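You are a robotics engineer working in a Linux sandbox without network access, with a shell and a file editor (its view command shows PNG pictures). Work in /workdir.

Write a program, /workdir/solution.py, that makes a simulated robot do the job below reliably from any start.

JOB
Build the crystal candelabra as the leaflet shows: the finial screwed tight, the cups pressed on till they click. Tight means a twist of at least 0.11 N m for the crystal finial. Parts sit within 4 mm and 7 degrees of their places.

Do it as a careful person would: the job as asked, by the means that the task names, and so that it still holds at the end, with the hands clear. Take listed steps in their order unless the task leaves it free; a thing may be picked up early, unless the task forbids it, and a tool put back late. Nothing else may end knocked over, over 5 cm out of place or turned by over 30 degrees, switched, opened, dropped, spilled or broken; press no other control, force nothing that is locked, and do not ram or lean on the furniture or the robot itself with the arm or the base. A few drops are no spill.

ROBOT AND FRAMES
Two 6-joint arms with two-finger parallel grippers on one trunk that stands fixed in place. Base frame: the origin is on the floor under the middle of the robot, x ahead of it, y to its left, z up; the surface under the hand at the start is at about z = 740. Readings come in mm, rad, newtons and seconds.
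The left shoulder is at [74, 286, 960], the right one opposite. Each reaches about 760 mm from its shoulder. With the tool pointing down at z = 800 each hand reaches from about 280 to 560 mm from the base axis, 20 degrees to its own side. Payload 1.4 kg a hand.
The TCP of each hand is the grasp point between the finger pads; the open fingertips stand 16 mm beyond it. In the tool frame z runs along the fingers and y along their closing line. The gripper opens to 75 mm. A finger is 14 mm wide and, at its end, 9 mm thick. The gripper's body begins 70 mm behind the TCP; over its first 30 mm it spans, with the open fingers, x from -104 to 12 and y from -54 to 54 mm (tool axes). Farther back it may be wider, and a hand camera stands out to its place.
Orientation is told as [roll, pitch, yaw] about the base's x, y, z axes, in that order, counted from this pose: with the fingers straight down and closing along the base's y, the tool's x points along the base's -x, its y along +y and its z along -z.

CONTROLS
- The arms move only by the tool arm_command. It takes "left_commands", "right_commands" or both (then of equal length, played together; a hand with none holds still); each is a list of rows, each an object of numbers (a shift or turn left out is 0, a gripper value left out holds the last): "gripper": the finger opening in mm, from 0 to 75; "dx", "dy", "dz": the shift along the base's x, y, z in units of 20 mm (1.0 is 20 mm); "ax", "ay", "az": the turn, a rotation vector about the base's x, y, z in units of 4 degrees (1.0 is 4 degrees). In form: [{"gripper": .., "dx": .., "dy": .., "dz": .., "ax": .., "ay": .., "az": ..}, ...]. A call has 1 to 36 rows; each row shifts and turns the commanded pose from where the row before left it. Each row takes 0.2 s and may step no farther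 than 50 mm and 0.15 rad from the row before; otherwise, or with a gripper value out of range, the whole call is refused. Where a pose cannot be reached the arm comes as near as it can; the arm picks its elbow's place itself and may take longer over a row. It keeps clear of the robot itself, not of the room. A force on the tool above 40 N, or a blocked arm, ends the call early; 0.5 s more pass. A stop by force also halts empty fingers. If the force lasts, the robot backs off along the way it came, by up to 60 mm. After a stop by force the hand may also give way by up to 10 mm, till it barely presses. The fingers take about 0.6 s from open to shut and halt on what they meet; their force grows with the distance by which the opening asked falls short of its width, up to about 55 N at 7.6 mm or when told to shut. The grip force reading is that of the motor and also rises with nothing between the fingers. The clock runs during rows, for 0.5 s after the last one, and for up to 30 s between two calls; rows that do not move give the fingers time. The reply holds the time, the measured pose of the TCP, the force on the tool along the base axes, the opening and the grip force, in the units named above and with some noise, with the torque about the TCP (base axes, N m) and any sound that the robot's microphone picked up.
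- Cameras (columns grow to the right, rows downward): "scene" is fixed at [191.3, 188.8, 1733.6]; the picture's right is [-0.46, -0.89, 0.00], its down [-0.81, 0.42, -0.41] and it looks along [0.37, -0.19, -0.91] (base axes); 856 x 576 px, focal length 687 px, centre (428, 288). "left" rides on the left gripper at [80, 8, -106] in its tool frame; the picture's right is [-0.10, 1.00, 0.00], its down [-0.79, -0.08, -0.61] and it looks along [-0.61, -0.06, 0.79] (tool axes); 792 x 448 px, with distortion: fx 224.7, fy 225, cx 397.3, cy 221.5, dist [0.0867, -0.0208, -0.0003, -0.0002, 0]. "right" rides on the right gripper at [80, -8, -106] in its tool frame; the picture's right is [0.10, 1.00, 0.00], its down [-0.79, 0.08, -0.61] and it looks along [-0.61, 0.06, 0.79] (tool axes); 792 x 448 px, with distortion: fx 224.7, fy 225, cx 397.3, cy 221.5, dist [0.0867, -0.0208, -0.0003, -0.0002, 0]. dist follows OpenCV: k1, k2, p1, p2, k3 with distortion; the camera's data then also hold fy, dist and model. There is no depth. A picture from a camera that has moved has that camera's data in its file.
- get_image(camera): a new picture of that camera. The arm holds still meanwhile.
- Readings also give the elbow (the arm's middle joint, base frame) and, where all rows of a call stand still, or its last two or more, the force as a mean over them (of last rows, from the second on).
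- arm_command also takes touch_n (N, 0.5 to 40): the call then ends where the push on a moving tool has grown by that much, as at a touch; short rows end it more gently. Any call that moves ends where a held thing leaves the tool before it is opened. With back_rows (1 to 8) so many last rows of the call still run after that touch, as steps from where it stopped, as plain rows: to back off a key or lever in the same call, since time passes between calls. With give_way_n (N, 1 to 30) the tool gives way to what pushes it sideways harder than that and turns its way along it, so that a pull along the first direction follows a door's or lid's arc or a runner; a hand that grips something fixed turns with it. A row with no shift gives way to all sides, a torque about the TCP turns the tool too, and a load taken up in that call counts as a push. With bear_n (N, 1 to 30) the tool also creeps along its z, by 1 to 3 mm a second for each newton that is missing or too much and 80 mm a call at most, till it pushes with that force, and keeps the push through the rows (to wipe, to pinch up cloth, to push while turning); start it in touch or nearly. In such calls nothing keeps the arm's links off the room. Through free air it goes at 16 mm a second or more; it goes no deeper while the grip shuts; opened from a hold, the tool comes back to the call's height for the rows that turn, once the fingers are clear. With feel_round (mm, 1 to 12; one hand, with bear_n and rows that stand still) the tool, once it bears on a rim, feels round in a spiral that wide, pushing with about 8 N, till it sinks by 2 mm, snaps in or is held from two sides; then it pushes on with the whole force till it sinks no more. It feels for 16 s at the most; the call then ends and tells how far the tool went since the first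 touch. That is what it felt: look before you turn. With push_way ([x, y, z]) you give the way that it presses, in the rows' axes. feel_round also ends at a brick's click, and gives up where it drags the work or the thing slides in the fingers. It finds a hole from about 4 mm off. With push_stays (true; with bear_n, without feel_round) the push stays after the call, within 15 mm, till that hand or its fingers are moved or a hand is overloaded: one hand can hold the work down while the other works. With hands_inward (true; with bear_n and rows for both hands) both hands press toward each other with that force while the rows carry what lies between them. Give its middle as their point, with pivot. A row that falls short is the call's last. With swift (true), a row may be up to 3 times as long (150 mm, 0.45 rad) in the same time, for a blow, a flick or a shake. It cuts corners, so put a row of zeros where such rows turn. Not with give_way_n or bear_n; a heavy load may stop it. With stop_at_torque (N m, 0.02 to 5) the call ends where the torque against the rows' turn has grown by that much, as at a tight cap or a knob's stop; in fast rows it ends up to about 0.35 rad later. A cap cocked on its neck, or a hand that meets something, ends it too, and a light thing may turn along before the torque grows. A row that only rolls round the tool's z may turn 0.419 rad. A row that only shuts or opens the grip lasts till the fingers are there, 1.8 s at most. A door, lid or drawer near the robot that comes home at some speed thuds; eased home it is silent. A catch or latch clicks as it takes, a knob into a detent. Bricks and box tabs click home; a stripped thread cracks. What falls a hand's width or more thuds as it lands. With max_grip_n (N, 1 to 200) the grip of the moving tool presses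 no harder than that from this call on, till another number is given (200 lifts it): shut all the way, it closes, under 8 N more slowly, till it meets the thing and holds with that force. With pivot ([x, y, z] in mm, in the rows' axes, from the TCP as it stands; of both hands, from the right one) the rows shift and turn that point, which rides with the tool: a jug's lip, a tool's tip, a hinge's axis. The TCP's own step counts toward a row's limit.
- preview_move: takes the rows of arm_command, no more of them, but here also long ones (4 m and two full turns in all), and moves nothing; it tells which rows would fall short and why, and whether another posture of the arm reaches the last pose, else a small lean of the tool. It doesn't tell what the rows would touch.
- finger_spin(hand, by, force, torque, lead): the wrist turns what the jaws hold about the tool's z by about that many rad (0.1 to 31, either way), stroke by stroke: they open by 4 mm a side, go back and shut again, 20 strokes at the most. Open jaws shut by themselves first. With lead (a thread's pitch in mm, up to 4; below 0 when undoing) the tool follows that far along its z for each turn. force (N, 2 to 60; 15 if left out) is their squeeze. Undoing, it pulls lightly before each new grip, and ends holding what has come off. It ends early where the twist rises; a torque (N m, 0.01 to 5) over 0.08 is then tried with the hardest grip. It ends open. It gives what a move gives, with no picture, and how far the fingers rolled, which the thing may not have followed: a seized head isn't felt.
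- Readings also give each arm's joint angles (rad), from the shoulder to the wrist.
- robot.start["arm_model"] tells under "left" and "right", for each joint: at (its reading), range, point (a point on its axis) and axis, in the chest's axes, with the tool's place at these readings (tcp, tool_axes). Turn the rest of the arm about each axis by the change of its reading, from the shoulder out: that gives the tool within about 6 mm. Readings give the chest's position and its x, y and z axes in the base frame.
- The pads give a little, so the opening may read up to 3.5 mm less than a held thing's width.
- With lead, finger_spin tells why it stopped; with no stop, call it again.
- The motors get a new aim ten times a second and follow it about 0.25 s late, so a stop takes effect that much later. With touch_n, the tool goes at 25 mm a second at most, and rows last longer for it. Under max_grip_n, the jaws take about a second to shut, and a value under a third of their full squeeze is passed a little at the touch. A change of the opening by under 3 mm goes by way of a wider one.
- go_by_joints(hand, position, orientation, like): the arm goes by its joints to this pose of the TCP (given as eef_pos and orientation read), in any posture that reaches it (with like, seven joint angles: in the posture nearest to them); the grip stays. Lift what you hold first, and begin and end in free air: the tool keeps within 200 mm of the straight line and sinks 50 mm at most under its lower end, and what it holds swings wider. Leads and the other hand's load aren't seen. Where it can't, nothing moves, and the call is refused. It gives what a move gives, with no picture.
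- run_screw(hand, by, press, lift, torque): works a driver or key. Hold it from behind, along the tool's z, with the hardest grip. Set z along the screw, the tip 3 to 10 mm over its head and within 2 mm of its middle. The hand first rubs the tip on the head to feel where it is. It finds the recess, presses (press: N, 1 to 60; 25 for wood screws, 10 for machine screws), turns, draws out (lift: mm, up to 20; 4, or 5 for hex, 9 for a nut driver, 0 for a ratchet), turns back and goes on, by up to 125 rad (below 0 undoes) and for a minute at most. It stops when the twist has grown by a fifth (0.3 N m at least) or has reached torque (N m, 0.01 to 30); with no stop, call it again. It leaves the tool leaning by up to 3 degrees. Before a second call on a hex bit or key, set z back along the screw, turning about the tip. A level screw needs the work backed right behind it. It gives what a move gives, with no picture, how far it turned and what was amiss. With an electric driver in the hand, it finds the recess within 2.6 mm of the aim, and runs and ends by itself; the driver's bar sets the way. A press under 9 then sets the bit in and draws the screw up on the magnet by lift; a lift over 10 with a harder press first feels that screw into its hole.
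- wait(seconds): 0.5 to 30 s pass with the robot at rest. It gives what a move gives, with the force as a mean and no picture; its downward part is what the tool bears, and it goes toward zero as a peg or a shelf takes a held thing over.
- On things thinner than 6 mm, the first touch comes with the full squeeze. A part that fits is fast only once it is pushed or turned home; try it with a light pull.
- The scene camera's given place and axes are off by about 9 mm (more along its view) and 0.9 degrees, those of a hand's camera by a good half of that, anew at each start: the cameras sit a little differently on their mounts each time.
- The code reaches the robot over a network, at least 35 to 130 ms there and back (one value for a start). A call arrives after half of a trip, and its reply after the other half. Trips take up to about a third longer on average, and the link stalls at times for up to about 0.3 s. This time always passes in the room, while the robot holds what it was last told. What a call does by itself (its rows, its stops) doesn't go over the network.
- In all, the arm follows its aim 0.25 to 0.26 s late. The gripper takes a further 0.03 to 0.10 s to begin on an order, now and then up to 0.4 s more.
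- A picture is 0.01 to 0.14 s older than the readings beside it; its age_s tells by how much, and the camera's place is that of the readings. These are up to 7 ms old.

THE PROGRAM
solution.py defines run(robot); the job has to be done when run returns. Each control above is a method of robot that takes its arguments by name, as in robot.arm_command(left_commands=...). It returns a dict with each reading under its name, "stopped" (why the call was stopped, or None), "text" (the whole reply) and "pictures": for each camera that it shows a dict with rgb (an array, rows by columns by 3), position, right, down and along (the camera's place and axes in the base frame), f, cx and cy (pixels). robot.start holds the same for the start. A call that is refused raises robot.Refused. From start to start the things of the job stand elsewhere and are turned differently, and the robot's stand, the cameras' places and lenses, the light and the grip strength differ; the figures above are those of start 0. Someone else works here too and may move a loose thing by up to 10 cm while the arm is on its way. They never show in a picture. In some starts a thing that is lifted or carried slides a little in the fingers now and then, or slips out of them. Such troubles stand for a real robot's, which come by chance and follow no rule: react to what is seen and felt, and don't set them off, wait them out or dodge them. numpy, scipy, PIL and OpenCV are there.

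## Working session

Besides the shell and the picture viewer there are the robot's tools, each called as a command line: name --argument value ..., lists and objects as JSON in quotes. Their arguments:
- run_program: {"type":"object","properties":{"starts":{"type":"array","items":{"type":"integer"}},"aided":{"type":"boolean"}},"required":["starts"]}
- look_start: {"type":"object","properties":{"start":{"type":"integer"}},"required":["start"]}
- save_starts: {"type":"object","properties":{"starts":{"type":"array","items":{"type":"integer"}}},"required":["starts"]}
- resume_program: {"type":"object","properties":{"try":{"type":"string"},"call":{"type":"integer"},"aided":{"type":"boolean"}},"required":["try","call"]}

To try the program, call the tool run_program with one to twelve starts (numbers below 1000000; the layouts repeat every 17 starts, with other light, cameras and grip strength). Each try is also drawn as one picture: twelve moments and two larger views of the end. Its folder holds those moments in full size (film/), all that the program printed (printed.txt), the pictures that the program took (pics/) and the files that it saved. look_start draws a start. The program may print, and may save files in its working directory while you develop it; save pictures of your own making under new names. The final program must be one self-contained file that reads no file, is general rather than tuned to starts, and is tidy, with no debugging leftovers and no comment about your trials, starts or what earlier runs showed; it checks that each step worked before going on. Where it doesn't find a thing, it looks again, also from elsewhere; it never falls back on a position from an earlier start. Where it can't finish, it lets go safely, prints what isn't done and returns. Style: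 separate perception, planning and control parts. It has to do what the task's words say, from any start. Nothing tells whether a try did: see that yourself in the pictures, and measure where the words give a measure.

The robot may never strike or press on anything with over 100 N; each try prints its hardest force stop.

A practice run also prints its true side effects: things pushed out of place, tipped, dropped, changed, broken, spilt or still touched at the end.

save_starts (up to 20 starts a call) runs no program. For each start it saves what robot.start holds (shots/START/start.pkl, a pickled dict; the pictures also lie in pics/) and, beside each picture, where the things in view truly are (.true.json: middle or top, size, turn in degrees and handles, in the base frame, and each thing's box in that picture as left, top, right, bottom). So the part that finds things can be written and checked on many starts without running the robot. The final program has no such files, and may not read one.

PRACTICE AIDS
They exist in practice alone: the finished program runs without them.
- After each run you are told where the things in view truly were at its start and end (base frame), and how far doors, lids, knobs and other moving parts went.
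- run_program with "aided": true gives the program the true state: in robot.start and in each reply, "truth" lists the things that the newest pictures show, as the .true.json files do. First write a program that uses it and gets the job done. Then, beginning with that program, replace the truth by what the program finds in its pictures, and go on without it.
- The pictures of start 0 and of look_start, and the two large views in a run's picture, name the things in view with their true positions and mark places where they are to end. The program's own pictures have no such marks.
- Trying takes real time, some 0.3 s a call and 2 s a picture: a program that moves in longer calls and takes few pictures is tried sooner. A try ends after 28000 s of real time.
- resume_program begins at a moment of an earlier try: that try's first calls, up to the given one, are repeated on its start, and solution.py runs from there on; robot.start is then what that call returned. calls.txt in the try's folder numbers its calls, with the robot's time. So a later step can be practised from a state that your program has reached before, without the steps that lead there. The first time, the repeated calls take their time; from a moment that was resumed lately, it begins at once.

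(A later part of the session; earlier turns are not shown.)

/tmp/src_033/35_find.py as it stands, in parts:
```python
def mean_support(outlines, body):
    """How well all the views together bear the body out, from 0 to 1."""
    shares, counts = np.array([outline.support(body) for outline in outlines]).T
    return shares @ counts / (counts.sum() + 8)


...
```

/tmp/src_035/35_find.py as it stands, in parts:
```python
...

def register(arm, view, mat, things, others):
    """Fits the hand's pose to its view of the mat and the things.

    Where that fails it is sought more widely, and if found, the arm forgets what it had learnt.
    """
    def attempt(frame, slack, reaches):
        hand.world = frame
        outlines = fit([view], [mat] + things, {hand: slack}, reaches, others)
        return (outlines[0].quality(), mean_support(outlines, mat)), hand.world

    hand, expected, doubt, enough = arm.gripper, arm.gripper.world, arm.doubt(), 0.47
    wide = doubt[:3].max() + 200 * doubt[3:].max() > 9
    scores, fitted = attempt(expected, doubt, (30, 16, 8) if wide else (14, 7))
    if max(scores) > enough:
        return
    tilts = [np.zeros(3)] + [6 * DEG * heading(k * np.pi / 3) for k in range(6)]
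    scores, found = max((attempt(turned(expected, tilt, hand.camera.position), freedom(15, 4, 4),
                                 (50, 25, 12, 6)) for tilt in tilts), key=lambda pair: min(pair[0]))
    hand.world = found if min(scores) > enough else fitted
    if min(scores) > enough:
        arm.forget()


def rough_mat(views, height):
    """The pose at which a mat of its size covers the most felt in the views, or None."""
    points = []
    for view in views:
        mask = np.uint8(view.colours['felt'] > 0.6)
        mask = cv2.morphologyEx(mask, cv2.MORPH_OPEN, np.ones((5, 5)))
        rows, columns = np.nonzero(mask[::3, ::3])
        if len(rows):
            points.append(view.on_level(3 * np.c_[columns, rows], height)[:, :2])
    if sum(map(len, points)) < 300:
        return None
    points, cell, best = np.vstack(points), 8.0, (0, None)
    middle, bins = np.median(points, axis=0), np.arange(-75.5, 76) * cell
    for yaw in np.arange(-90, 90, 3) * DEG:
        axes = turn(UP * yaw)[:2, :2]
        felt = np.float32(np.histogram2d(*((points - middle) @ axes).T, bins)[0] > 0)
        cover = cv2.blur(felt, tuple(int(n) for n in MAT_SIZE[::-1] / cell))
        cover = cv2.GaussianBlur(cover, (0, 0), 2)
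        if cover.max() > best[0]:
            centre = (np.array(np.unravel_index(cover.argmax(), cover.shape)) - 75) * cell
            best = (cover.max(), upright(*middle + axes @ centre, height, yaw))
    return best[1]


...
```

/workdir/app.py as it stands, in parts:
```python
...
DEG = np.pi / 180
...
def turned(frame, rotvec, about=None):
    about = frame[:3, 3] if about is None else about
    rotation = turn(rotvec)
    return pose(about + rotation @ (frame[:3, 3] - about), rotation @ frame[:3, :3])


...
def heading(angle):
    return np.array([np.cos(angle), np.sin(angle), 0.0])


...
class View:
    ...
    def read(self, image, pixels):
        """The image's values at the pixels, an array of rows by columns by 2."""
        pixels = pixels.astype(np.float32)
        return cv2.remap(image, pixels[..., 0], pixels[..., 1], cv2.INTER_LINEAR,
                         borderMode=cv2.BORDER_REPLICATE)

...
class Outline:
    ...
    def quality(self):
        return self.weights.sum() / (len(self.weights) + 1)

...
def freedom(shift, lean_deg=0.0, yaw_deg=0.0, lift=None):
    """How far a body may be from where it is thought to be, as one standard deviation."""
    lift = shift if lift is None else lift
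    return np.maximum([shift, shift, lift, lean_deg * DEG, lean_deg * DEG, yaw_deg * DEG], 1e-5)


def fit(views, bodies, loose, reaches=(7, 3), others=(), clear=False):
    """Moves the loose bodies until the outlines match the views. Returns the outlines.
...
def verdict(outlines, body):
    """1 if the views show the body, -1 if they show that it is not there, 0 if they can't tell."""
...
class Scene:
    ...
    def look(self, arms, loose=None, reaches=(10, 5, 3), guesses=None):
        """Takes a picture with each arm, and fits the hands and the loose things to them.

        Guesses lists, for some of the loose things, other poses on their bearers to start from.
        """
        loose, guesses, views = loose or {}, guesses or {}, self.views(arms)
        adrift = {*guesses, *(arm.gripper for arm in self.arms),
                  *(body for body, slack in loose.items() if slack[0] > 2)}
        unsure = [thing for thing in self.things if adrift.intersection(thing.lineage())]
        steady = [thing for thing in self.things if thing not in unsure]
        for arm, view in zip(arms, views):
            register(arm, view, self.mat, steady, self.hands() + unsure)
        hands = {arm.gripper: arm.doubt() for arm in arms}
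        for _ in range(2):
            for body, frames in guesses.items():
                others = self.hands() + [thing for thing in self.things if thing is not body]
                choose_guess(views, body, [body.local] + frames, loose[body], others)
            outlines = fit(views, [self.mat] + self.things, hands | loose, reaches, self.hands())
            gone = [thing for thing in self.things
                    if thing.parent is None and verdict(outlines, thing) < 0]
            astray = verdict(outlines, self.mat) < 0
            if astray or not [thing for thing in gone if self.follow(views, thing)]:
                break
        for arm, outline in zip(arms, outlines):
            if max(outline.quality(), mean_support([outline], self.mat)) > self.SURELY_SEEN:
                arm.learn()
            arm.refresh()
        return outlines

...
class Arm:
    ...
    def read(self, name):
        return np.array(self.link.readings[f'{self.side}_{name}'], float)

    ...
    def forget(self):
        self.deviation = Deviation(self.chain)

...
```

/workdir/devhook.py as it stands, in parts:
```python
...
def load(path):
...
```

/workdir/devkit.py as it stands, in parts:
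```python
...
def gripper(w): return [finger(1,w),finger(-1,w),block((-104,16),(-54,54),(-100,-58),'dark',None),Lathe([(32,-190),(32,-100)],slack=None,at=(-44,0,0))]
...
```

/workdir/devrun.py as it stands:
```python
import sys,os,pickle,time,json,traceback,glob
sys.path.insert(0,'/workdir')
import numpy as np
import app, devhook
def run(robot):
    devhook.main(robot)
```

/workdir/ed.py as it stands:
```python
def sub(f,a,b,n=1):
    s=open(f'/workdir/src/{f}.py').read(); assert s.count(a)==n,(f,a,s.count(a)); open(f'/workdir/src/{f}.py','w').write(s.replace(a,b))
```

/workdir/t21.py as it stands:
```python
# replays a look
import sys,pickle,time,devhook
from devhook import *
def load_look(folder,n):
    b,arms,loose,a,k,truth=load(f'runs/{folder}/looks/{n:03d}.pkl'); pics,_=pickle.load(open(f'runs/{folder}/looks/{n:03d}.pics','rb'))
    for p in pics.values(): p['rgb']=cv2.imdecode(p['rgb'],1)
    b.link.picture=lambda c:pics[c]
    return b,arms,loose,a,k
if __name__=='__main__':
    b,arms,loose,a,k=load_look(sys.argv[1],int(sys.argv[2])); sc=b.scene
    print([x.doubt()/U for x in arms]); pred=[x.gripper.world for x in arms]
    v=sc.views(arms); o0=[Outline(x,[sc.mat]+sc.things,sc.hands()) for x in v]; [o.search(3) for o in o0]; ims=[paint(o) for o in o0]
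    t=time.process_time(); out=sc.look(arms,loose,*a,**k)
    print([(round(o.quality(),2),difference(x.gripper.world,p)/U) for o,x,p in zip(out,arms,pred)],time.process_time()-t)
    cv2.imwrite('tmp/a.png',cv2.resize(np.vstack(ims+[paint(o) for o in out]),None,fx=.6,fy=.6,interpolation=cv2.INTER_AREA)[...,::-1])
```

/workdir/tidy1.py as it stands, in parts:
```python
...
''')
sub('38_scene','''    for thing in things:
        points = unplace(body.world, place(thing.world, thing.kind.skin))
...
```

```bash
cd /workdir; export OMP_NUM_THREADS=1 OPENBLAS_NUM_THREADS=1; python3 - <<'E'
import pickle,numpy as np,re
for s in range(200,212):
  R=pickle.load(open(f'runs/036_start{s}/replies.pkl','rb')); marks=[(m[1][:2]+m[2],int(m[3])) for m in re.finditer(r'## (\w+) ([lr]) t\S+ c(\d+)',open(f'runs/036_start{s}/dev.log').read())]
  out=[];a=0
  for name,c in marks:
    e=[min(r['right_joint angles'][3],r['left_joint angles'][3]) for n,k,r in R if a<n<=c]; a=c; out.append(f'{name}{min(e):.2f}'.replace('0.','.'))
  print(s,*out)
E
python3 - <<'E'
s=open('/workdir/src/35_find.py').read()
a=s.index('    def attempt(frame'); b=s.index('def rough_mat(')
s=s[:a]+'''    def attempt(frame, slack, reaches):
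        hand.world = frame
        return fit([view], [mat] + things, {hand: slack}, reaches, others)[0]

    hand, expected, doubt = arm.gripper, arm.gripper.world, arm.doubt()
    wide = doubt[:3].max() + 200 * doubt[3:].max() > 9
    if is_anchored(attempt(expected, doubt, (30, 16, 8) if wide else (14, 7)), mat):
        return
    fitted, finds = hand.world, []
    for tilt, k in [(0, 0), *itertools.product((6, 12), range(6))]:
        frame = turned(expected, tilt * DEG * heading(k * np.pi / 3), hand.camera.position)
        outline = attempt(frame, freedom(15, 4, 4), (50, 25, 12, 6))
        if outline.quality() > 0.47 and verdict([outline], mat) >= 0:
            finds.append((outline.quality(), hand.world))
    hand.world = max(finds, key=first)[1] if finds else fitted
    if finds:
        arm.forget()


'''+s[b:]
s=s.replace('''def register(''','''def is_anchored(outline, mat):
    """Whether the picture bears out the camera's pose, by the mat or by the things as a whole."""
    return max(outline.quality(), mean_support([outline], mat)) > 0.46


def register(''')
open('/workdir/src/35_find.py','w').write(s)
from ed import sub
sub('38_scene',"if max(outline.quality(), mean_support([outline], self.mat)) > self.SURELY_SEEN:","if is_anchored(outline, self.mat):")
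E
python3 build.py dev;python3 t21.py 036_start208 61;python3 t21.py 036_start206 3; python3 t21.py 034_start210 29
```

```text
200 bel1.43 spl1.47 bel1.44 crl1.02 fir.66 drr.57 drr.88 drr1.04 drr1.39 cur.74 cur.53 cur1.35 cur1.47 car.69 car.69 car1.61 car1.61
201 bel1.40 spl1.44 bel1.42 crl.99 fir.79 drr.70 drr.90 drr1.02 drr1.45 cur.64 cur.69 cur1.43 cur1.47 car.67 car.67 car1.42 car1.42
202 bel1.44 spl1.38 bel1.38 crl.96 fir.81 drr.69 drr.88 drr1.11 drr1.45 cur.69 cur1.42 cur.77 cur1.52 car1.13 car1.39 car1.16 car1.80
203 bel1.39 spl1.44 bel1.38 crl.96 fir.95 drr.45 drr.99 drr.99 drr1.50 cur.78 cur.62 cur1.46 cur1.58 car.57 car1.24 car1.44 car1.44
204 bel1.47 spl1.49 bel1.45 crl1.09 fir.67 drr.52 drr.87 drr1.00 drr1.37 cur.74 cur.64 cur1.33 cur1.49 car1.18 car1.10 car1.49 car1.49
205 bel1.33 spl1.38 bel1.32 crl.84 fir.76 drr.62 drr.87 drr.87 drr1.38 cur.62 cur.62 cur1.40 cur1.49 car.65 car1.10 car1.32 car1.32
206 bel1.24 spl1.34 bel1.30 crl.78 fir.72 drr.70 drr.93 drr.95 drr1.45 cur.82 cur.75 cur1.38 cur1.50 car.82 car1.27 car1.34 car1.35
207 bel1.47 spl1.51 bel1.45 crl1.04 fir.71 drr.60 drr.84 drr1.00 drr1.42 cur.54 cur.56 cur1.38 cur1.47 car.73 car1.13 car1.46 car1.46
208 bel1.37 spl1.21 bel1.21 crl.94 fil.28 drl.32 drr.78 drr.74 drr1.31 cur.63 cur.55 cur1.29 cur1.26 car.45 car.46 car1.51 car1.51
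209 bel1.43 spl1.47 bel1.41 crl.95 fir.76 drr.72 drr.87 drr1.04 drr1.43 cur.56 cur.66 cur1.42 cur1.44 car.74 car1.08 car1.45 car1.45
210 bel1.41 spl1.45 bel1.43 crl1.00 fir.86 drr.73 drr.92 drr1.12 drr1.45 cur.73 cur.79 cur1.45 cur1.54 car1.26 car1.11 car1.45 car1.46
211 bel1.35 spl1.34 bel1.34 crl.95 fir.69 drr.59 drr.77 drr1.00 drr1.37 cur.77 cur.55 cur1.31 cur1.47 car.99 car1.05 car1.42 car1.42
[array([2.7, 2.3, 2.8, 0.5, 0.5, 0.5])]
[(np.float64(0.76), array([ 5. , -7.1, 24.4, -2.3, -2.3, -0. ]))] 7.764521888
[array([13. , 12.8,  9.1,  1.7,  1.8,  1.4])]
[(np.float64(0.56), array([ 1.4, 17.6, -3. ,  0.5, -5.5, -1.7]))] 1.4843814679999998
[array([1.8, 1.8, 1.7, 0.4, 0.4, 0.4])]
[(np.float64(0.32), array([ 0.9, -0.5, -0.7,  0.1,  0. ,  0.2]))] 0.724035496
```

```bash
cd /workdir; ls; wc -l src/*.py app.py; cat build.py; cat keep.sh; cat plan.py
```

```text
D.json
F.json
__pycache__
app.py
ba.py
brief.py
build.py
devhook.py
devkit.py
devrun.py
dv.py
ed.py
exp1.py
exp2.py
explib.py
fba.py
keep
keep.sh
kin.py
pics
plan.py
poses.pkl
runs
scan.py
shots
solution.py
src
start0
t1.py
t10.py
t11.py
t12.py
t13.py
t14.py
t15.py
t16.py
t17.py
t18.py
t19.py
t2.py
t20.py
t21.py
t3.py
t4.py
t5.py
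t6.py
t7.py
t8.py
t9.py
tidy1.py
tmp
tools.py
   321 src/10_geometry.py
   202 src/20_kit.py
   289 src/30_fit.py
   211 src/35_find.py
   246 src/38_scene.py
    92 src/40_arm_model.py
   405 src/50_plan.py
   207 src/60_control.py
   458 src/70_job.py
  2441 app.py
  4872 total
import glob,sys
src=''.join(open(f).read().rstrip('\n')+'\n\n\n' for f in sorted(glob.glob('/workdir/src/*.py'))).rstrip('\n')+'\n'
open('/workdir/app.py','w').write(src)
if 'final' in sys.argv: open('/workdir/solution.py','w').write(src)
elif 'dev' in sys.argv: open('/workdir/solution.py','w').write(open('/workdir/devrun.py').read())
#!/bin/bash
# copies the small logs of a batch out of runs/
for d in /workdir/runs/$1_*; do n=$(basename $d); mkdir -p /workdir/keep/$n; cp $d/dev.log $d/printed.txt $d/state_*trouble.pkl /workdir/keep/$n/ 2>/dev/null; done; du -sh /workdir/keep; date
from devhook import *
def go(robot):
    app.run(robot)
```

```bash
cd /workdir; cat src/10_geometry.py src/20_kit.py src/30_fit.py
```

```text
"""Builds the crystal candelabra: ball, spacer, barrel, crown, finial, drops, cups, candles.

Perception fits the outlines of the kit's shapes to the pictures of the two hand cameras.
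That locates the cameras, the parts and whatever a hand holds in one common frame.
Planning picks the hand poses, and control moves the arms there and feels the parts home.
Lengths are in mm, angles in rad unless a name says otherwise, forces in N.
"""
import itertools

import cv2
import numpy as np
from scipy.spatial import ConvexHull
from scipy.spatial.transform import Rotation

# ======================================================================== geometry

UP = np.array([0.0, 0.0, 1.0])
FINGERS_DOWN = np.diag([-1.0, 1.0, -1.0])
DEG = np.pi / 180


def unit(v):
    v = np.asarray(v, float)
    return v / np.maximum(np.linalg.norm(v, axis=-1, keepdims=True), 1e-12)


def turn(rotvec):
    return cv2.Rodrigues(np.asarray(rotvec, float))[0]


def rotvec_of(rotation):
    return cv2.Rodrigues(np.ascontiguousarray(rotation))[0].ravel()


def pose(position=(0, 0, 0), rotation=None):
    result = np.eye(4)
    result[:3, 3] = position
    if rotation is not None:
        result[:3, :3] = rotation
    return result


def upright(x, y, z, yaw=0.0):
    return pose((x, y, z), turn(UP * yaw))


def inverse(frame):
    return pose(-frame[:3, 3] @ frame[:3, :3], frame[:3, :3].T)


def place(frame, points):
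    return np.asarray(points, float) @ frame[:3, :3].T + frame[:3, 3]


def unplace(frame, points):
    return (np.asarray(points, float) - frame[:3, 3]) @ frame[:3, :3]


def shifted(frame, shift):
    return pose(frame[:3, 3] + shift, frame[:3, :3])


def raised(frame, height):
    return shifted(frame, UP * height)


def drawn_back(frame, distance):
    return frame @ pose((0, 0, -distance))


def turned(frame, rotvec, about=None):
    about = frame[:3, 3] if about is None else about
    rotation = turn(rotvec)
    return pose(about + rotation @ (frame[:3, 3] - about), rotation @ frame[:3, :3])


def difference(a, b):
    """Shift and rotation vector that take pose b to pose a."""
    return np.r_[a[:3, 3] - b[:3, 3], rotvec_of(a[:3, :3] @ b[:3, :3].T)]


def stepped(frame, step):
    return shifted(turned(frame, step[3:]), step[:3])


def swing(a, b):
    """The shortest rotation vector from direction a to direction b."""
    axis = np.cross(unit(a), unit(b))
    if np.linalg.norm(axis) < 1e-9 and np.dot(a, b) < 0:
        return np.pi * unit(np.cross(a, (0.6, 0.48, 0.64)))
    return unit(axis) * np.arctan2(np.linalg.norm(axis), unit(a) @ unit(b))


def yaw_of(frame):
    return azimuth(frame[:, 0])


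def lean_of(frame):
    return np.arccos(np.clip(frame[2, 2], -1, 1))


def wrapped(angle, period=2 * np.pi):
    return (angle + period / 2) % period - period / 2


def azimuth(vector):
    return np.arctan2(vector[1], vector[0])


def heading(angle):
    return np.array([np.cos(angle), np.sin(angle), 0.0])


def first(pair):
    return pair[0]


def spread(start, end, spacing):
    """Points along a line at about that spacing."""
    count = int(np.clip(np.linalg.norm(end - start) / spacing, 1, 120))
    share = (np.arange(count) + 0.5) / count
    return start + share[:, None] * (end - start)


class Lathe:
    """A solid of revolution. Its profile (radius, height) runs from below round the outside.

    Slack is how far the true outline may be from the model's; None if it is not to be looked for.
    """

    hollow = False

    def __init__(self, profile, colour=None, slack=0.15, creases=(), at=(0, 0, 0), axis=UP):
        self.profile = np.array(profile, float)
        self.colour, self.slack = colour, slack
        self.crease = np.isin(np.arange(1, len(profile) - 1), creases)
        self.frame = pose(at, turn(swing(UP, axis)))
        self.run = np.diff(self.profile, axis=0)
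        self.normal = unit(self.run[:, ::-1] * (1, -1))
        low, high = self.profile[:, 1].min(), self.profile[:, 1].max()
        self.centre = place(self.frame, (0, 0, (low + high) / 2))
        self.radius = np.hypot(self.profile[:, 0].max(), (high - low) / 2)

    def outline(self, eye, spacing):
        """Points of the visible edges, their tangents, and outward directions (0 at creases)."""
        eye = unplace(self.frame, eye)
        r, z = self.profile.T
        count = int(np.clip(2 * np.pi * r.max() / spacing, 8, 140))
        angle = (np.arange(count) + 0.5) * 2 * np.pi / count
        radial = np.c_[np.cos(angle), np.sin(angle), np.zeros(count)]
        nr, nz = self.normal.T
        level = nr * r[:-1] - nz * (eye[2] - z[:-1])
        facing = nr[:, None] * (radial @ eye) > level[:, None]
        convex = self.run[:-1, 0] * self.run[1:, 1] > self.run[:-1, 1] * self.run[1:, 0]
        rim = (facing[:-1] != facing[1:]) & convex[:, None]
        crease = facing[:-1] & facing[1:] & self.crease[:, None]
        thinned = np.arange(count) % np.maximum(1, r.max() // np.maximum(r[1:-1], 1))[:, None] == 0
        i, k = np.nonzero((rim | crease) & thinned)
        mean = self.normal[i] + self.normal[i + 1]
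        points = [radial[k] * r[i + 1, None] + UP * z[i + 1, None]]
        tangents = [np.cross(UP, radial[k])]
        outward = [(radial[k] * mean[:, :1] + UP * mean[:, 1:]) * rim[i, k, None]]
        away = np.hypot(eye[0], eye[1])
        for i in np.nonzero((np.abs(level) < nr * away) & (self.run[:, 1] > 0.6 * spacing))[0]:
            for side in (-1, 1):
                out = heading(azimuth(eye) + side * np.arccos(level[i] / (nr[i] * away)))
                start, end = out * r[i] + UP * z[i], out * r[i + 1] + UP * z[i + 1]
                points.append(spread(start, end, spacing))
                tangents.append(np.tile(unit(end - start), (len(points[-1]), 1)))
                outward.append(np.tile(out, (len(points[-1]), 1)))
        rotation = self.frame[:3, :3].T
        return (place(self.frame, np.vstack(points)), np.vstack(tangents) @ rotation,
                np.vstack(outward) @ rotation)

    def hides(self, eye, points, grow):
        """Which sight lines from the eye to the points pass through the solid."""
        eye = unplace(self.frame, eye)
        ray = unplace(self.frame, points) - eye
        wall = self.run[:, 1] > 0.3
        r, z = self.profile[:-1][wall].T[:, :, None]
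        dr, dz = self.run[wall].T[:, :, None]
        rise = np.where(np.abs(ray[:, 2]) < 1e-6, 1e-6, ray[:, 2])
        inset = min(grow, 0) * np.minimum(dz, 1) / 2
        a, b = (z - inset - eye[2]) / rise, (z + dz + inset - eye[2]) / rise
        entry, last = np.maximum(np.minimum(a, b), 0), np.minimum(np.maximum(a, b), 1)
        slope = dr / dz
        r0 = r + slope * (eye[2] - z) + grow * np.hypot(1, slope)
        r1 = slope * rise
        square = ray[:, 0] ** 2 + ray[:, 1] ** 2 - r1 ** 2
        linear = ray[:, :2] @ eye[:2] - r0 * r1
        nearest = np.clip(-linear / np.maximum(square, 1e-9), entry, last)
        inside = np.zeros(entry.shape, bool)
        for t in (entry, last, nearest):
            inside |= (np.hypot(eye[0] + t * ray[:, 0], eye[1] + t * ray[:, 1]) < r0 + t * r1)
        return (inside & (entry < last)).any(axis=0)

    def skin(self, count=10):
        """Points spread over the surface."""
        ring = np.array([heading(2 * np.pi * k / count) for k in range(count)])
        steps = np.vstack([self.profile] + [spread(a, b, 8.0) for a, b in
                                            zip(self.profile, self.profile[1:])])
        ring = ring[:1] * 0 if self.profile[:, 0].max() < 3.5 else ring
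        points = steps[:, None, :1] * ring + steps[:, None, 1:] * UP
        return place(self.frame, points.reshape(-1, 3))


class Hull:
    """A convex solid. Edges lists the pairs of corners to look for; all rims if left out."""

    hollow = False

    def __init__(self, corners, colour=None, slack=0.15, edges=None):
        self.corners = np.array(corners, float)
        self.colour, self.slack = colour, slack
        hull = ConvexHull(self.corners)
        self.planes = hull.equations
        self.edges = [(*np.delete(face, k), i, j)
                      for i, face in enumerate(hull.simplices)
                      for k, j in enumerate(hull.neighbors[i])
                      if i < j and self.planes[i, :3] @ self.planes[j, :3] < 0.9999]
        self.lines = {line for face in hull.simplices
                      for line in itertools.combinations(sorted(face), 2)}
        if edges is not None:
            wanted = [set(edge) for edge in edges]
            self.edges = [edge for edge in self.edges if set(edge[:2]) in wanted]
        self.centre = self.corners.mean(axis=0)
        self.radius = np.linalg.norm(self.corners - self.centre, axis=1).max()

    def outline(self, eye, spacing):
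        facing = self.planes @ np.r_[eye, 1] > 0
        points, tangents, outward = ([np.zeros((0, 3))] for _ in range(3))
        for a, b, i, j in self.edges:
            if facing[i] != facing[j]:
                start, end = self.corners[a], self.corners[b]
                points.append(spread(start, end, spacing))
                tangents.append(np.tile(unit(end - start), (len(points[-1]), 1)))
                mean = self.planes[i, :3] + self.planes[j, :3]
                outward.append(np.tile(mean, (len(points[-1]), 1)))
        return np.vstack(points), np.vstack(tangents), np.vstack(outward)

    def hides(self, eye, points, grow):
        gap = (self.planes @ np.r_[eye, 1] - grow)[:, None]
        closing = self.planes[:, :3] @ (eye - points).T
        t = gap / np.where(np.abs(closing) < 1e-9, 1e-9, closing)
        entry = np.where(closing >= 0, t, 0).max(axis=0)
        return np.maximum(entry, 0) < np.minimum(np.where(closing < 0, t, 1).min(axis=0), 1)

    def skin(self):
        lines = [spread(self.corners[a], self.corners[b], 14.0) for a, b in self.lines]
        return np.vstack([self.corners] + lines)

    def distance(self, points):
        """A lower bound of the points' distance from the solid, negative inside it."""
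        return (points @ self.planes[:, :3].T + self.planes[:, 3]).max(axis=1)


class Wire:
    """A run of edges through the points, which hides nothing. Outward points off the thing."""

    hollow = True

    def __init__(self, points, outward, colour=None, slack=0.1):
        self.points, self.outward = np.array(points, float), outward
        self.colour, self.slack = colour, slack
        self.centre = self.points.mean(axis=0)

    def outline(self, eye, spacing):
        runs = [(spread(a, b, spacing), unit(b - a)) for a, b in zip(self.points, self.points[1:])]
        points = np.vstack([points for points, _ in runs])
        tangents = np.vstack([np.tile(tangent, (len(points), 1)) for points, tangent in runs])
        return points, tangents, np.tile(self.outward, (len(points), 1))


def block(x, y, z, colour=None, slack=0.15, edges=None):
    return Hull([(a, b, c) for c in z for b in y for a in x], colour, slack, edges)


def prism(radius, low, high):
    return Hull([heading(k * np.pi / 6) * radius * 1.035 + UP * z for k in range(12)
                 for z in (low, high)])


def tube(start, end, radius, colour=None, slack=0.3):
    run = np.subtract(end, start)
    return Lathe([(radius, 0), (radius, np.linalg.norm(run))], colour, slack, at=start, axis=run)


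class Body:
    """A rigid thing made of solids. Its pose is kept relative to the body that bears it.

    It is fixed if it can't come off that body any more.
    """

    def __init__(self, name, solids=(), world=None, parent=None, kind=None):
        self.name, self.solids, self.parent, self.kind = name, list(solids), parent, kind
        self.doubt, self.fixed = np.zeros(6), False
        self.world = np.eye(4) if world is None else world

    @property
    def world(self):
        return self.local if self.parent is None else self.parent.world @ self.local

    @world.setter
    def world(self, frame):
        self.local = frame if self.parent is None else inverse(self.parent.world) @ frame

    @property
    def position(self):
        return self.world[:3, 3]

    def rest_on(self, parent, local=None):
        """Hands the body over to a new bearer, in its present pose unless one is given."""
        world = self.world
        self.parent = parent
        self.world = world if local is None else parent.world @ local

    def lineage(self):
        """The body, its bearer, that one's bearer and so on."""
        return [self] + (self.parent.lineage() if self.parent else [])


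# ========================================================== the kit and the grippers


class Kind:
    """A kind of part: its shape, standing on the origin, and how a hand holds it.

    The fingers close on its axis at grip_height, grip_depth beyond the TCP. Its width there is
    width. In the kit it stands shelf above the mat and sunk deep in the rack. Rests lists the
    leans, in degrees, at which it can stay on the mat.
    """

    def __init__(self, name, solids, count=1, width=0.0, grip_height=0.0, grip_depth=4.0,
                 squeeze=40.0, shelf=0.0, sunk=0.0, yaw_period=None, weight=0.0, rests=(0,)):
        self.name, self.solids, self.count, self.width = name, solids, count, width
        self.grip_height, self.grip_depth, self.squeeze = grip_height, grip_depth, squeeze
        self.shelf, self.sunk, self.yaw_period, self.weight = shelf, sunk, yaw_period, weight
        self.rests = np.array(rests) * DEG
        self.skin = np.vstack([solid.skin() for solid in solids])
        self.radius = np.linalg.norm(self.skin[:, :2], axis=1).max()
        self.height = self.skin[:, 2].max()
        self.envelope = [prism(self.radius, 0, self.height)]

    def body(self, world):
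        return Body(self.name, self.solids, world, kind=self)

    def resting(self, lean):
        """Its pose on a floor, with its middle over the origin and its top leaning towards x."""
        frame = pose(rotation=turn((0, lean, 0))) @ pose(-UP * self.height / 2)
        return raised(frame, -self.lowest(frame))

    def middle(self, frame):
        return place(frame, UP * self.height / 2)

    def lowest(self, frame):
        return place(frame, self.skin)[:, 2].min()

    def flipped(self, frame):
        return frame @ pose(UP * self.height, turn((0, np.pi, 0)))


PAN_RADIUS, PAN_HEIGHT, PIN_HEIGHT = 85.0, 26.4, 32.7
RING_RADIUS, RING_HEIGHT = 62.0, 31.0
COLLAR_HEIGHT, ROD_HEIGHT, SOCKET_DEPTH = 34.5, 180.0, 20.0
THREAD_PITCH, THREAD_LENGTH = 1.0, 5.5
MAT_SIZE, MAT_THICKNESS = np.array([295.7, 696.0]), 8.0
TABLE_HEIGHT = 745.0


def crown_solids():
    solids = [Lathe([(0, 0), (12.6, 0), (12.6, 43.5), (0, 43.5)], 'gold')]
    arm = [(10, 16), (37.8, 4.6), (58.8, 4.1), (77.9, 8.9), (87.7, 22.7)]
    branch = [(10, 11.9), (29.9, 16.3), (51.5, 28.2)]
    for quarter in range(4):
        out, between = heading(quarter * np.pi / 2), heading((quarter + 0.5) * np.pi / 2)
        solids += [
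            Lathe([(0, 24.9), (17.4, 24.9), (17.4, PAN_HEIGHT), (0, PAN_HEIGHT)], 'gold',
< truncated lines 378-518 >
...     for finger, sign in zip(self.fingers, (1, -1))])

    def skin(self, width):
        return np.vstack([place(frame, hull.skin()) for frame, hull in self.shells(width)])


# ======================================================================= perception

# How much it counts against an edge that the same colour goes on beyond it.
SAME_COLOUR = {'dark': 0.97, 'pale': 0.3}


def step_up(value, low, high):
    return np.clip((value - low) / (high - low), 0, 1)


class View:
    """One picture, with the body that stands for its camera and those that cover part of it."""

    def __init__(self, picture, camera):
        self.camera, self.covers = camera, []
        self.rgb = picture['rgb'].astype(np.float32)
        self.size = np.array(self.rgb.shape[1::-1])
        self.focal = np.array([picture['f'], picture.get('fy', picture['f'])])
        self.middle = np.array([picture['cx'], picture['cy']]) - 0.5
        self.lens = np.array(picture.get('dist', np.zeros(5)), float)
        self.colours = self._classify()

    def _classify(self):
        """For each of the kit's colours, how well each pixel matches it, from 0 to 1.

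        Odd is whatever stands out from its surroundings.
        """
        smooth = cv2.GaussianBlur(self.rgb, (0, 0), 0.6) + 3
        red, green, blue = np.moveaxis(np.log(smooth), 2, 0)
        warm, purple, light = red - blue, (red + blue) / 2 - green, smooth.max(axis=2)
        pale = (light < 245) & (np.abs(purple) < 0.12) & (warm < 0.4) & (warm > -0.15)
        pale &= light >= np.percentile(light[pale], 75) if pale.any() else False
        white = np.median(light[pale]) if pale.any() else 180.0
        if pale.any():
            warm = warm - np.clip(np.median(warm[pale]), 0.05, 0.3)
            purple = purple - np.clip(np.median(purple[pale]), -0.08, 0.03)
        glare = step_up(light, 235, 250)
        black = step_up(light / white, 0.2, 0.13)
        felt = step_up(purple, 0.1, 0.2) * step_up(warm, 0.3, 0.15) * step_up(warm, -0.6, -0.45)
        dim = step_up(light / white, 0.55, 0.4) * step_up(np.abs(warm), 0.4, 0.25) * (1 - felt)
        coarse = cv2.resize(np.uint8(self.rgb), tuple(self.size // 4), interpolation=cv2.INTER_AREA)
        around = cv2.resize(cv2.medianBlur(coarse, 19), tuple(self.size)).astype(np.float32)
        return {
            'odd': step_up(np.abs(np.log((smooth + 7) / (around + 10))).max(axis=2), 0.08, 0.25),
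            'felt': felt,
            'gold': np.maximum(step_up(warm, 0.45, 0.7) * step_up(purple, 0.08, 0.0), 0.4 * glare),
            'wood': step_up(warm, 0.25, 0.45) * step_up(purple, 0.12, 0.04),
            'pink': step_up(purple, 0.2, 0.32) * step_up(warm, 0.15, 0.3),
            'dark': np.maximum(dim, black),
            'pale': step_up(purple, 0.22, 0.12) * step_up(warm, 0.5, 0.3),
        }

    def project(self, points):
        """Pixels of world points; far outside the picture for points beyond the lens's field."""
        local = unplace(self.camera.world, points)
        depth = np.maximum(local[..., 2], 1e-3)
        x, y = local[..., 0] / depth, local[..., 1] / depth
        square = x * x + y * y
        k1, k2, p1, p2 = self.lens[:4]
        gain = 1 + square * (k1 + k2 * square)
        pixels = np.stack([x * gain + 2 * p1 * x * y + p2 * (square + 2 * x * x),
                           y * gain + 2 * p2 * x * y + p1 * (square + 2 * y * y)], -1)
        return np.where(square[..., None] < 3.3, pixels * self.focal + self.middle, -1e4)

    def pixel_rates(self, points):
        """How the pixels change with the points: an array of 2 x 3 matrices."""
        base = self.project(points)
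        return np.stack([self.project(points + 0.01 * axis) - base for axis in np.eye(3)], -1) * 100

    def rays(self, pixels):
        matrix = np.array([[self.focal[0], 0, self.middle[0]], [0, self.focal[1], self.middle[1]],
                           [0, 0, 1]])
        flat = cv2.undistortPointsIter(np.array(pixels, float).reshape(-1, 1, 2), matrix, self.lens,
                                       None, None, (cv2.TERM_CRITERIA_COUNT, 20, 0))[:, 0]
        return np.c_[flat, np.ones(len(flat))] @ self.camera.world[:3, :3].T

    def on_level(self, pixels, height):
        rays = self.rays(pixels)
        eye = self.camera.position
        return eye + rays * ((height - eye[2]) / np.minimum(rays[:, 2], -1e-3))[:, None]

    def shows(self, pixels, border=3):
        return ((pixels > border) & (pixels < self.size - 1 - border)).all(axis=-1)

    def read(self, image, pixels):
        """The image's values at the pixels, an array of rows by columns by 2."""
        pixels = pixels.astype(np.float32)
        return cv2.remap(image, pixels[..., 0], pixels[..., 1], cv2.INTER_LINEAR,
                         borderMode=cv2.BORDER_REPLICATE)

    def hidden(self, points, bodies, owners=None):
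        bodies = [None if body is self.camera else body for body in [*bodies, *self.covers]]
        return behind(self.camera.position, points, bodies, owners)


def behind(viewpoint, points, bodies, owners=None):
    """Which of the points lie behind one of the bodies. Owners tells whose point each is."""
    hidden = np.zeros(len(points), bool)
    distance = np.linalg.norm(points - viewpoint, axis=1)
    for index, body in enumerate(bodies):
        if body is None:
            continue
        frame = body.world
        eye, local = unplace(frame, viewpoint), unplace(frame, points)
        rays = (local - eye) / distance[:, None]
        own = owners == index if owners is not None else np.zeros(len(points), bool)
        for solid in body.solids:
            if solid.hollow:
                continue
            offset = solid.centre - eye
            along = np.clip(rays @ offset, 0, distance)
            near = offset @ offset - 2 * along * (rays @ offset) + along ** 2
            near = (near < (solid.radius + 3) ** 2) & ~hidden
            for chosen, grow in ((near & own, -0.3), (near & ~own, 1.2)):
                if chosen.any():
                    ends = local[chosen] - rays[chosen] * (1.0 if grow < 0 else 6.0)
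                    hidden[chosen] = solid.hides(eye, ends, grow)
    return hidden


class Outline:
    """The edges that a view should show of the bodies, as points with normals in the picture."""

    def __init__(self, view, bodies, others=(), spacing=3.5, clear=False):
        self.view, self.bodies = view, list(bodies)
        rows, self.solids = [np.zeros((0, 11))], []
        for index, body in enumerate(self.bodies):
            frame = body.world
            eye = unplace(frame, view.camera.position)
            for solid in body.solids:
                if solid.slack is None:
                    continue
                away = max(np.linalg.norm(solid.centre - eye), 60)
                parts = solid.outline(eye, spacing * away / view.focal[0])
                labels = np.tile((index, len(self.solids)), (len(parts[0]), 1))
                self.solids.append(solid)
                rows.append(np.c_[place(frame, parts[0]), parts[1] @ frame[:3, :3].T,
                                  parts[2] @ frame[:3, :3].T, labels])
        rows = np.vstack(rows)
        rows = rows[view.shows(view.project(rows[:, :3]))]
        if not clear:
            rows = rows[~view.hidden(rows[:, :3], self.bodies + list(others), rows[:, 9])]
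        self.points, self.owner, self.solid = rows[:, :3], *rows[:, 9:].T.astype(int)
        self.pixels, rates = view.project(self.points), view.pixel_rates(self.points)
        self.normal = unit(np.einsum('nij,nj->ni', rates, rows[:, 3:6])[:, ::-1] * (1, -1))
        self.rate = np.einsum('ni,nij->nj', self.normal, rates)
        side = np.einsum('nj,nj->n', self.rate, rows[:, 6:9])
        self.normal[side < 0] *= -1
        self.rate[side < 0] *= -1
        self.rim = side != 0
        slack = np.array([self.solids[k].slack for k in self.solid])
        self.noise = np.hypot(0.4, slack * np.linalg.norm(self.rate, axis=1))
        self.colour = np.array([self.solids[k].colour or '' for k in self.solid])
        self.frames = [body.world for body in self.bodies]
        self.found = self.trust = self.weights = None

    def evidence(self, reach):
        """Offsets along the normals, and how much each looks like the edge that is sought."""
        offsets = np.arange(-reach - 1, reach + 1.01, 0.5)
        if not len(self.points):
            return offsets[2:-2], *np.zeros((2, 0, len(offsets) - 4))
        line = self.pixels[:, None] + offsets[:, None] * self.normal[:, None]
        beside = 1.3 * self.normal[:, None, ::-1] * (1, -1)
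        profile = sum(self.view.read(self.view.rgb, line + k * beside) for k in (-1, 0, 1)) / 3
        change = np.linalg.norm(profile[:, 3:] - profile[:, :-3], axis=2)
        contrast = (change[:, 1:] + change[:, :-1]) / 2
        level = 5 + 0.06 * profile[:, 2:-2].mean(axis=2)
        trust = contrast ** 2 / (contrast ** 2 + level ** 2)
        trust *= np.sqrt(contrast / (contrast.max(axis=1, keepdims=True) + 1e-6))
        line = line[:, 2:-2]
        for colour, match in self.view.colours.items():
            chosen = (self.colour == colour) & self.rim
            if chosen.any():
                depth = 1.8 * self.normal[chosen, None]
                inside = self.view.read(match, line[chosen] - depth)
                outside = self.view.read(match, line[chosen] + depth)
                goes_on = SAME_COLOUR.get(colour, 0.6) * outside * inside
                trust[chosen] *= (0.1 + 0.9 * inside) * (1 - goes_on)
        return offsets[2:-2], contrast, trust * self.view.shows(line, 1)

    def search(self, reach, keep=4):
        """Finds the best few edges across each point."""
        offsets, contrast, trust = self.evidence(reach)
        before, here, after = contrast[:, :-2], contrast[:, 1:-1], contrast[:, 2:]
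        trust = trust[:, 1:-1] * ((here > before) & (here >= after))
        curvature = np.minimum(before - 2 * here + after, -1e-6)
        peak = offsets[1:-1] + 0.25 * (before - after) / curvature
        best = np.argsort(-trust, axis=1)[:, :keep]
        self.found = np.clip(np.take_along_axis(peak, best, 1), -reach, reach)
        self.trust = np.take_along_axis(trust, best, 1)

    def misfit(self, blur):
        """With the bodies where they are now: the points, their pixel errors and their weights."""
        points = self.points.copy()
        for index, body in enumerate(self.bodies):
            chosen = self.owner == index
            points[chosen] = place(body.world @ inverse(self.frames[index]), points[chosen])
        moved = np.einsum('ni,ni->n', self.view.project(points) - self.pixels, self.normal)
        errors = self.found - moved[:, None]
        odds = self.trust * np.exp(-0.5 * errors ** 2 / (blur ** 2 + self.noise[:, None] ** 2))
        total = odds.sum(axis=1) + 1e-12
        return points, (odds * errors).sum(axis=1) / total, total / (total + 0.15)

    def jacobian(self, points, body):
        """How the points' pixels move across the edges with a step of the body."""
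        sign = np.array([body in other.lineage() for other in self.bodies], float)[self.owner]
        sign -= body in self.view.camera.lineage()
        return sign[:, None] * np.c_[self.rate, np.cross(points - body.position, self.rate)]

    def settle(self):
        """Notes how well the picture bears out each point, with the bodies where they are now."""
        self.weights = self.misfit(0.6)[2]

    def quality(self):
        return self.weights.sum() / (len(self.weights) + 1)

    def support(self, body):
        """The share of the body's expected edges that the picture bears out, and their number."""
        weights = self.weights[self.owner == self.bodies.index(body)]
        return (weights.mean() if len(weights) else 0.0), len(weights)


def freedom(shift, lean_deg=0.0, yaw_deg=0.0, lift=None):
    """How far a body may be from where it is thought to be, as one standard deviation."""
    lift = shift if lift is None else lift
    return np.maximum([shift, shift, lift, lean_deg * DEG, lean_deg * DEG, yaw_deg * DEG], 1e-5)


def fit(views, bodies, loose, reaches=(7, 3), others=(), clear=False):
    """Moves the loose bodies until the outlines match the views. Returns the outlines.

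    The others only hide things. With clear, nothing does.
    """
    start = {body: body.local for body in loose}
    prior = np.concatenate(list(loose.values())) ** -2.0
    for reach in reaches:
        outlines = [Outline(view, bodies, others, clear=clear) for view in views]
        for outline in outlines:
            outline.search(reach)
        for blur in np.geomspace(reach / 2, max(reach / 8, 0.5), 6):
            drift = [difference(body.world, (body.parent.world if body.parent else np.eye(4))
                                @ start[body]) for body in loose]
            matrix, vector = np.diag(prior), -prior * np.concatenate(drift)
            for outline in outlines:
                points, errors, weights = outline.misfit(blur)
                jacobian = np.hstack([outline.jacobian(points, body) for body in loose])
                weighted = jacobian.T * weights / (3 * outline.noise ** 2 + blur ** 2)
                matrix += weighted @ jacobian
                vector += weighted @ errors
            steps = np.linalg.solve(matrix, vector).reshape(-1, 6)
            for body, step in sorted(zip(loose, steps), key=lambda pair: -len(pair[0].lineage())):
                body.world = stepped(body.world, step)
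    for body, deviation in zip(loose, np.sqrt(np.diag(np.linalg.inv(matrix))).reshape(-1, 6)):
        body.doubt = deviation
    for outline in outlines:
        outline.settle()
    return outlines


def mean_support(outlines, body):
    """How well all the views together bear the body out, from 0 to 1."""
    shares, counts = np.array([outline.support(body) for outline in outlines]).T
    return shares @ counts / (counts.sum() + 8)


def verdict(outlines, body):
    """1 if the views show the body, -1 if they show that it is not there, 0 if they can't tell."""
    shares, counts = np.array([outline.support(body) for outline in outlines]).T
    if counts.sum() < 16:
        return 0
    usual = np.array([max(outline.quality(), 0.55) for outline in outlines])
    ratio = shares @ counts / (usual @ counts)
    return 1 if ratio > 0.72 else -1 if ratio < 0.58 else 0


def choose_guess(views, body, guesses, slack, others):
    """Fits the body from each guess at its pose, leaves it at the best and returns its support.

    The first guess is the expected one. It stands unless another is clearly better.
    """
    results = []
    for guess in guesses:
        body.local = guess
        support = mean_support(fit(views, [body], {body: slack}, (9, 4), others), body)
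        results.append((support + 0.04 * (not results), body.local))
        if results[0][0] > 0.72:
            break
    support, body.local = max(results, key=first)
    return support
```

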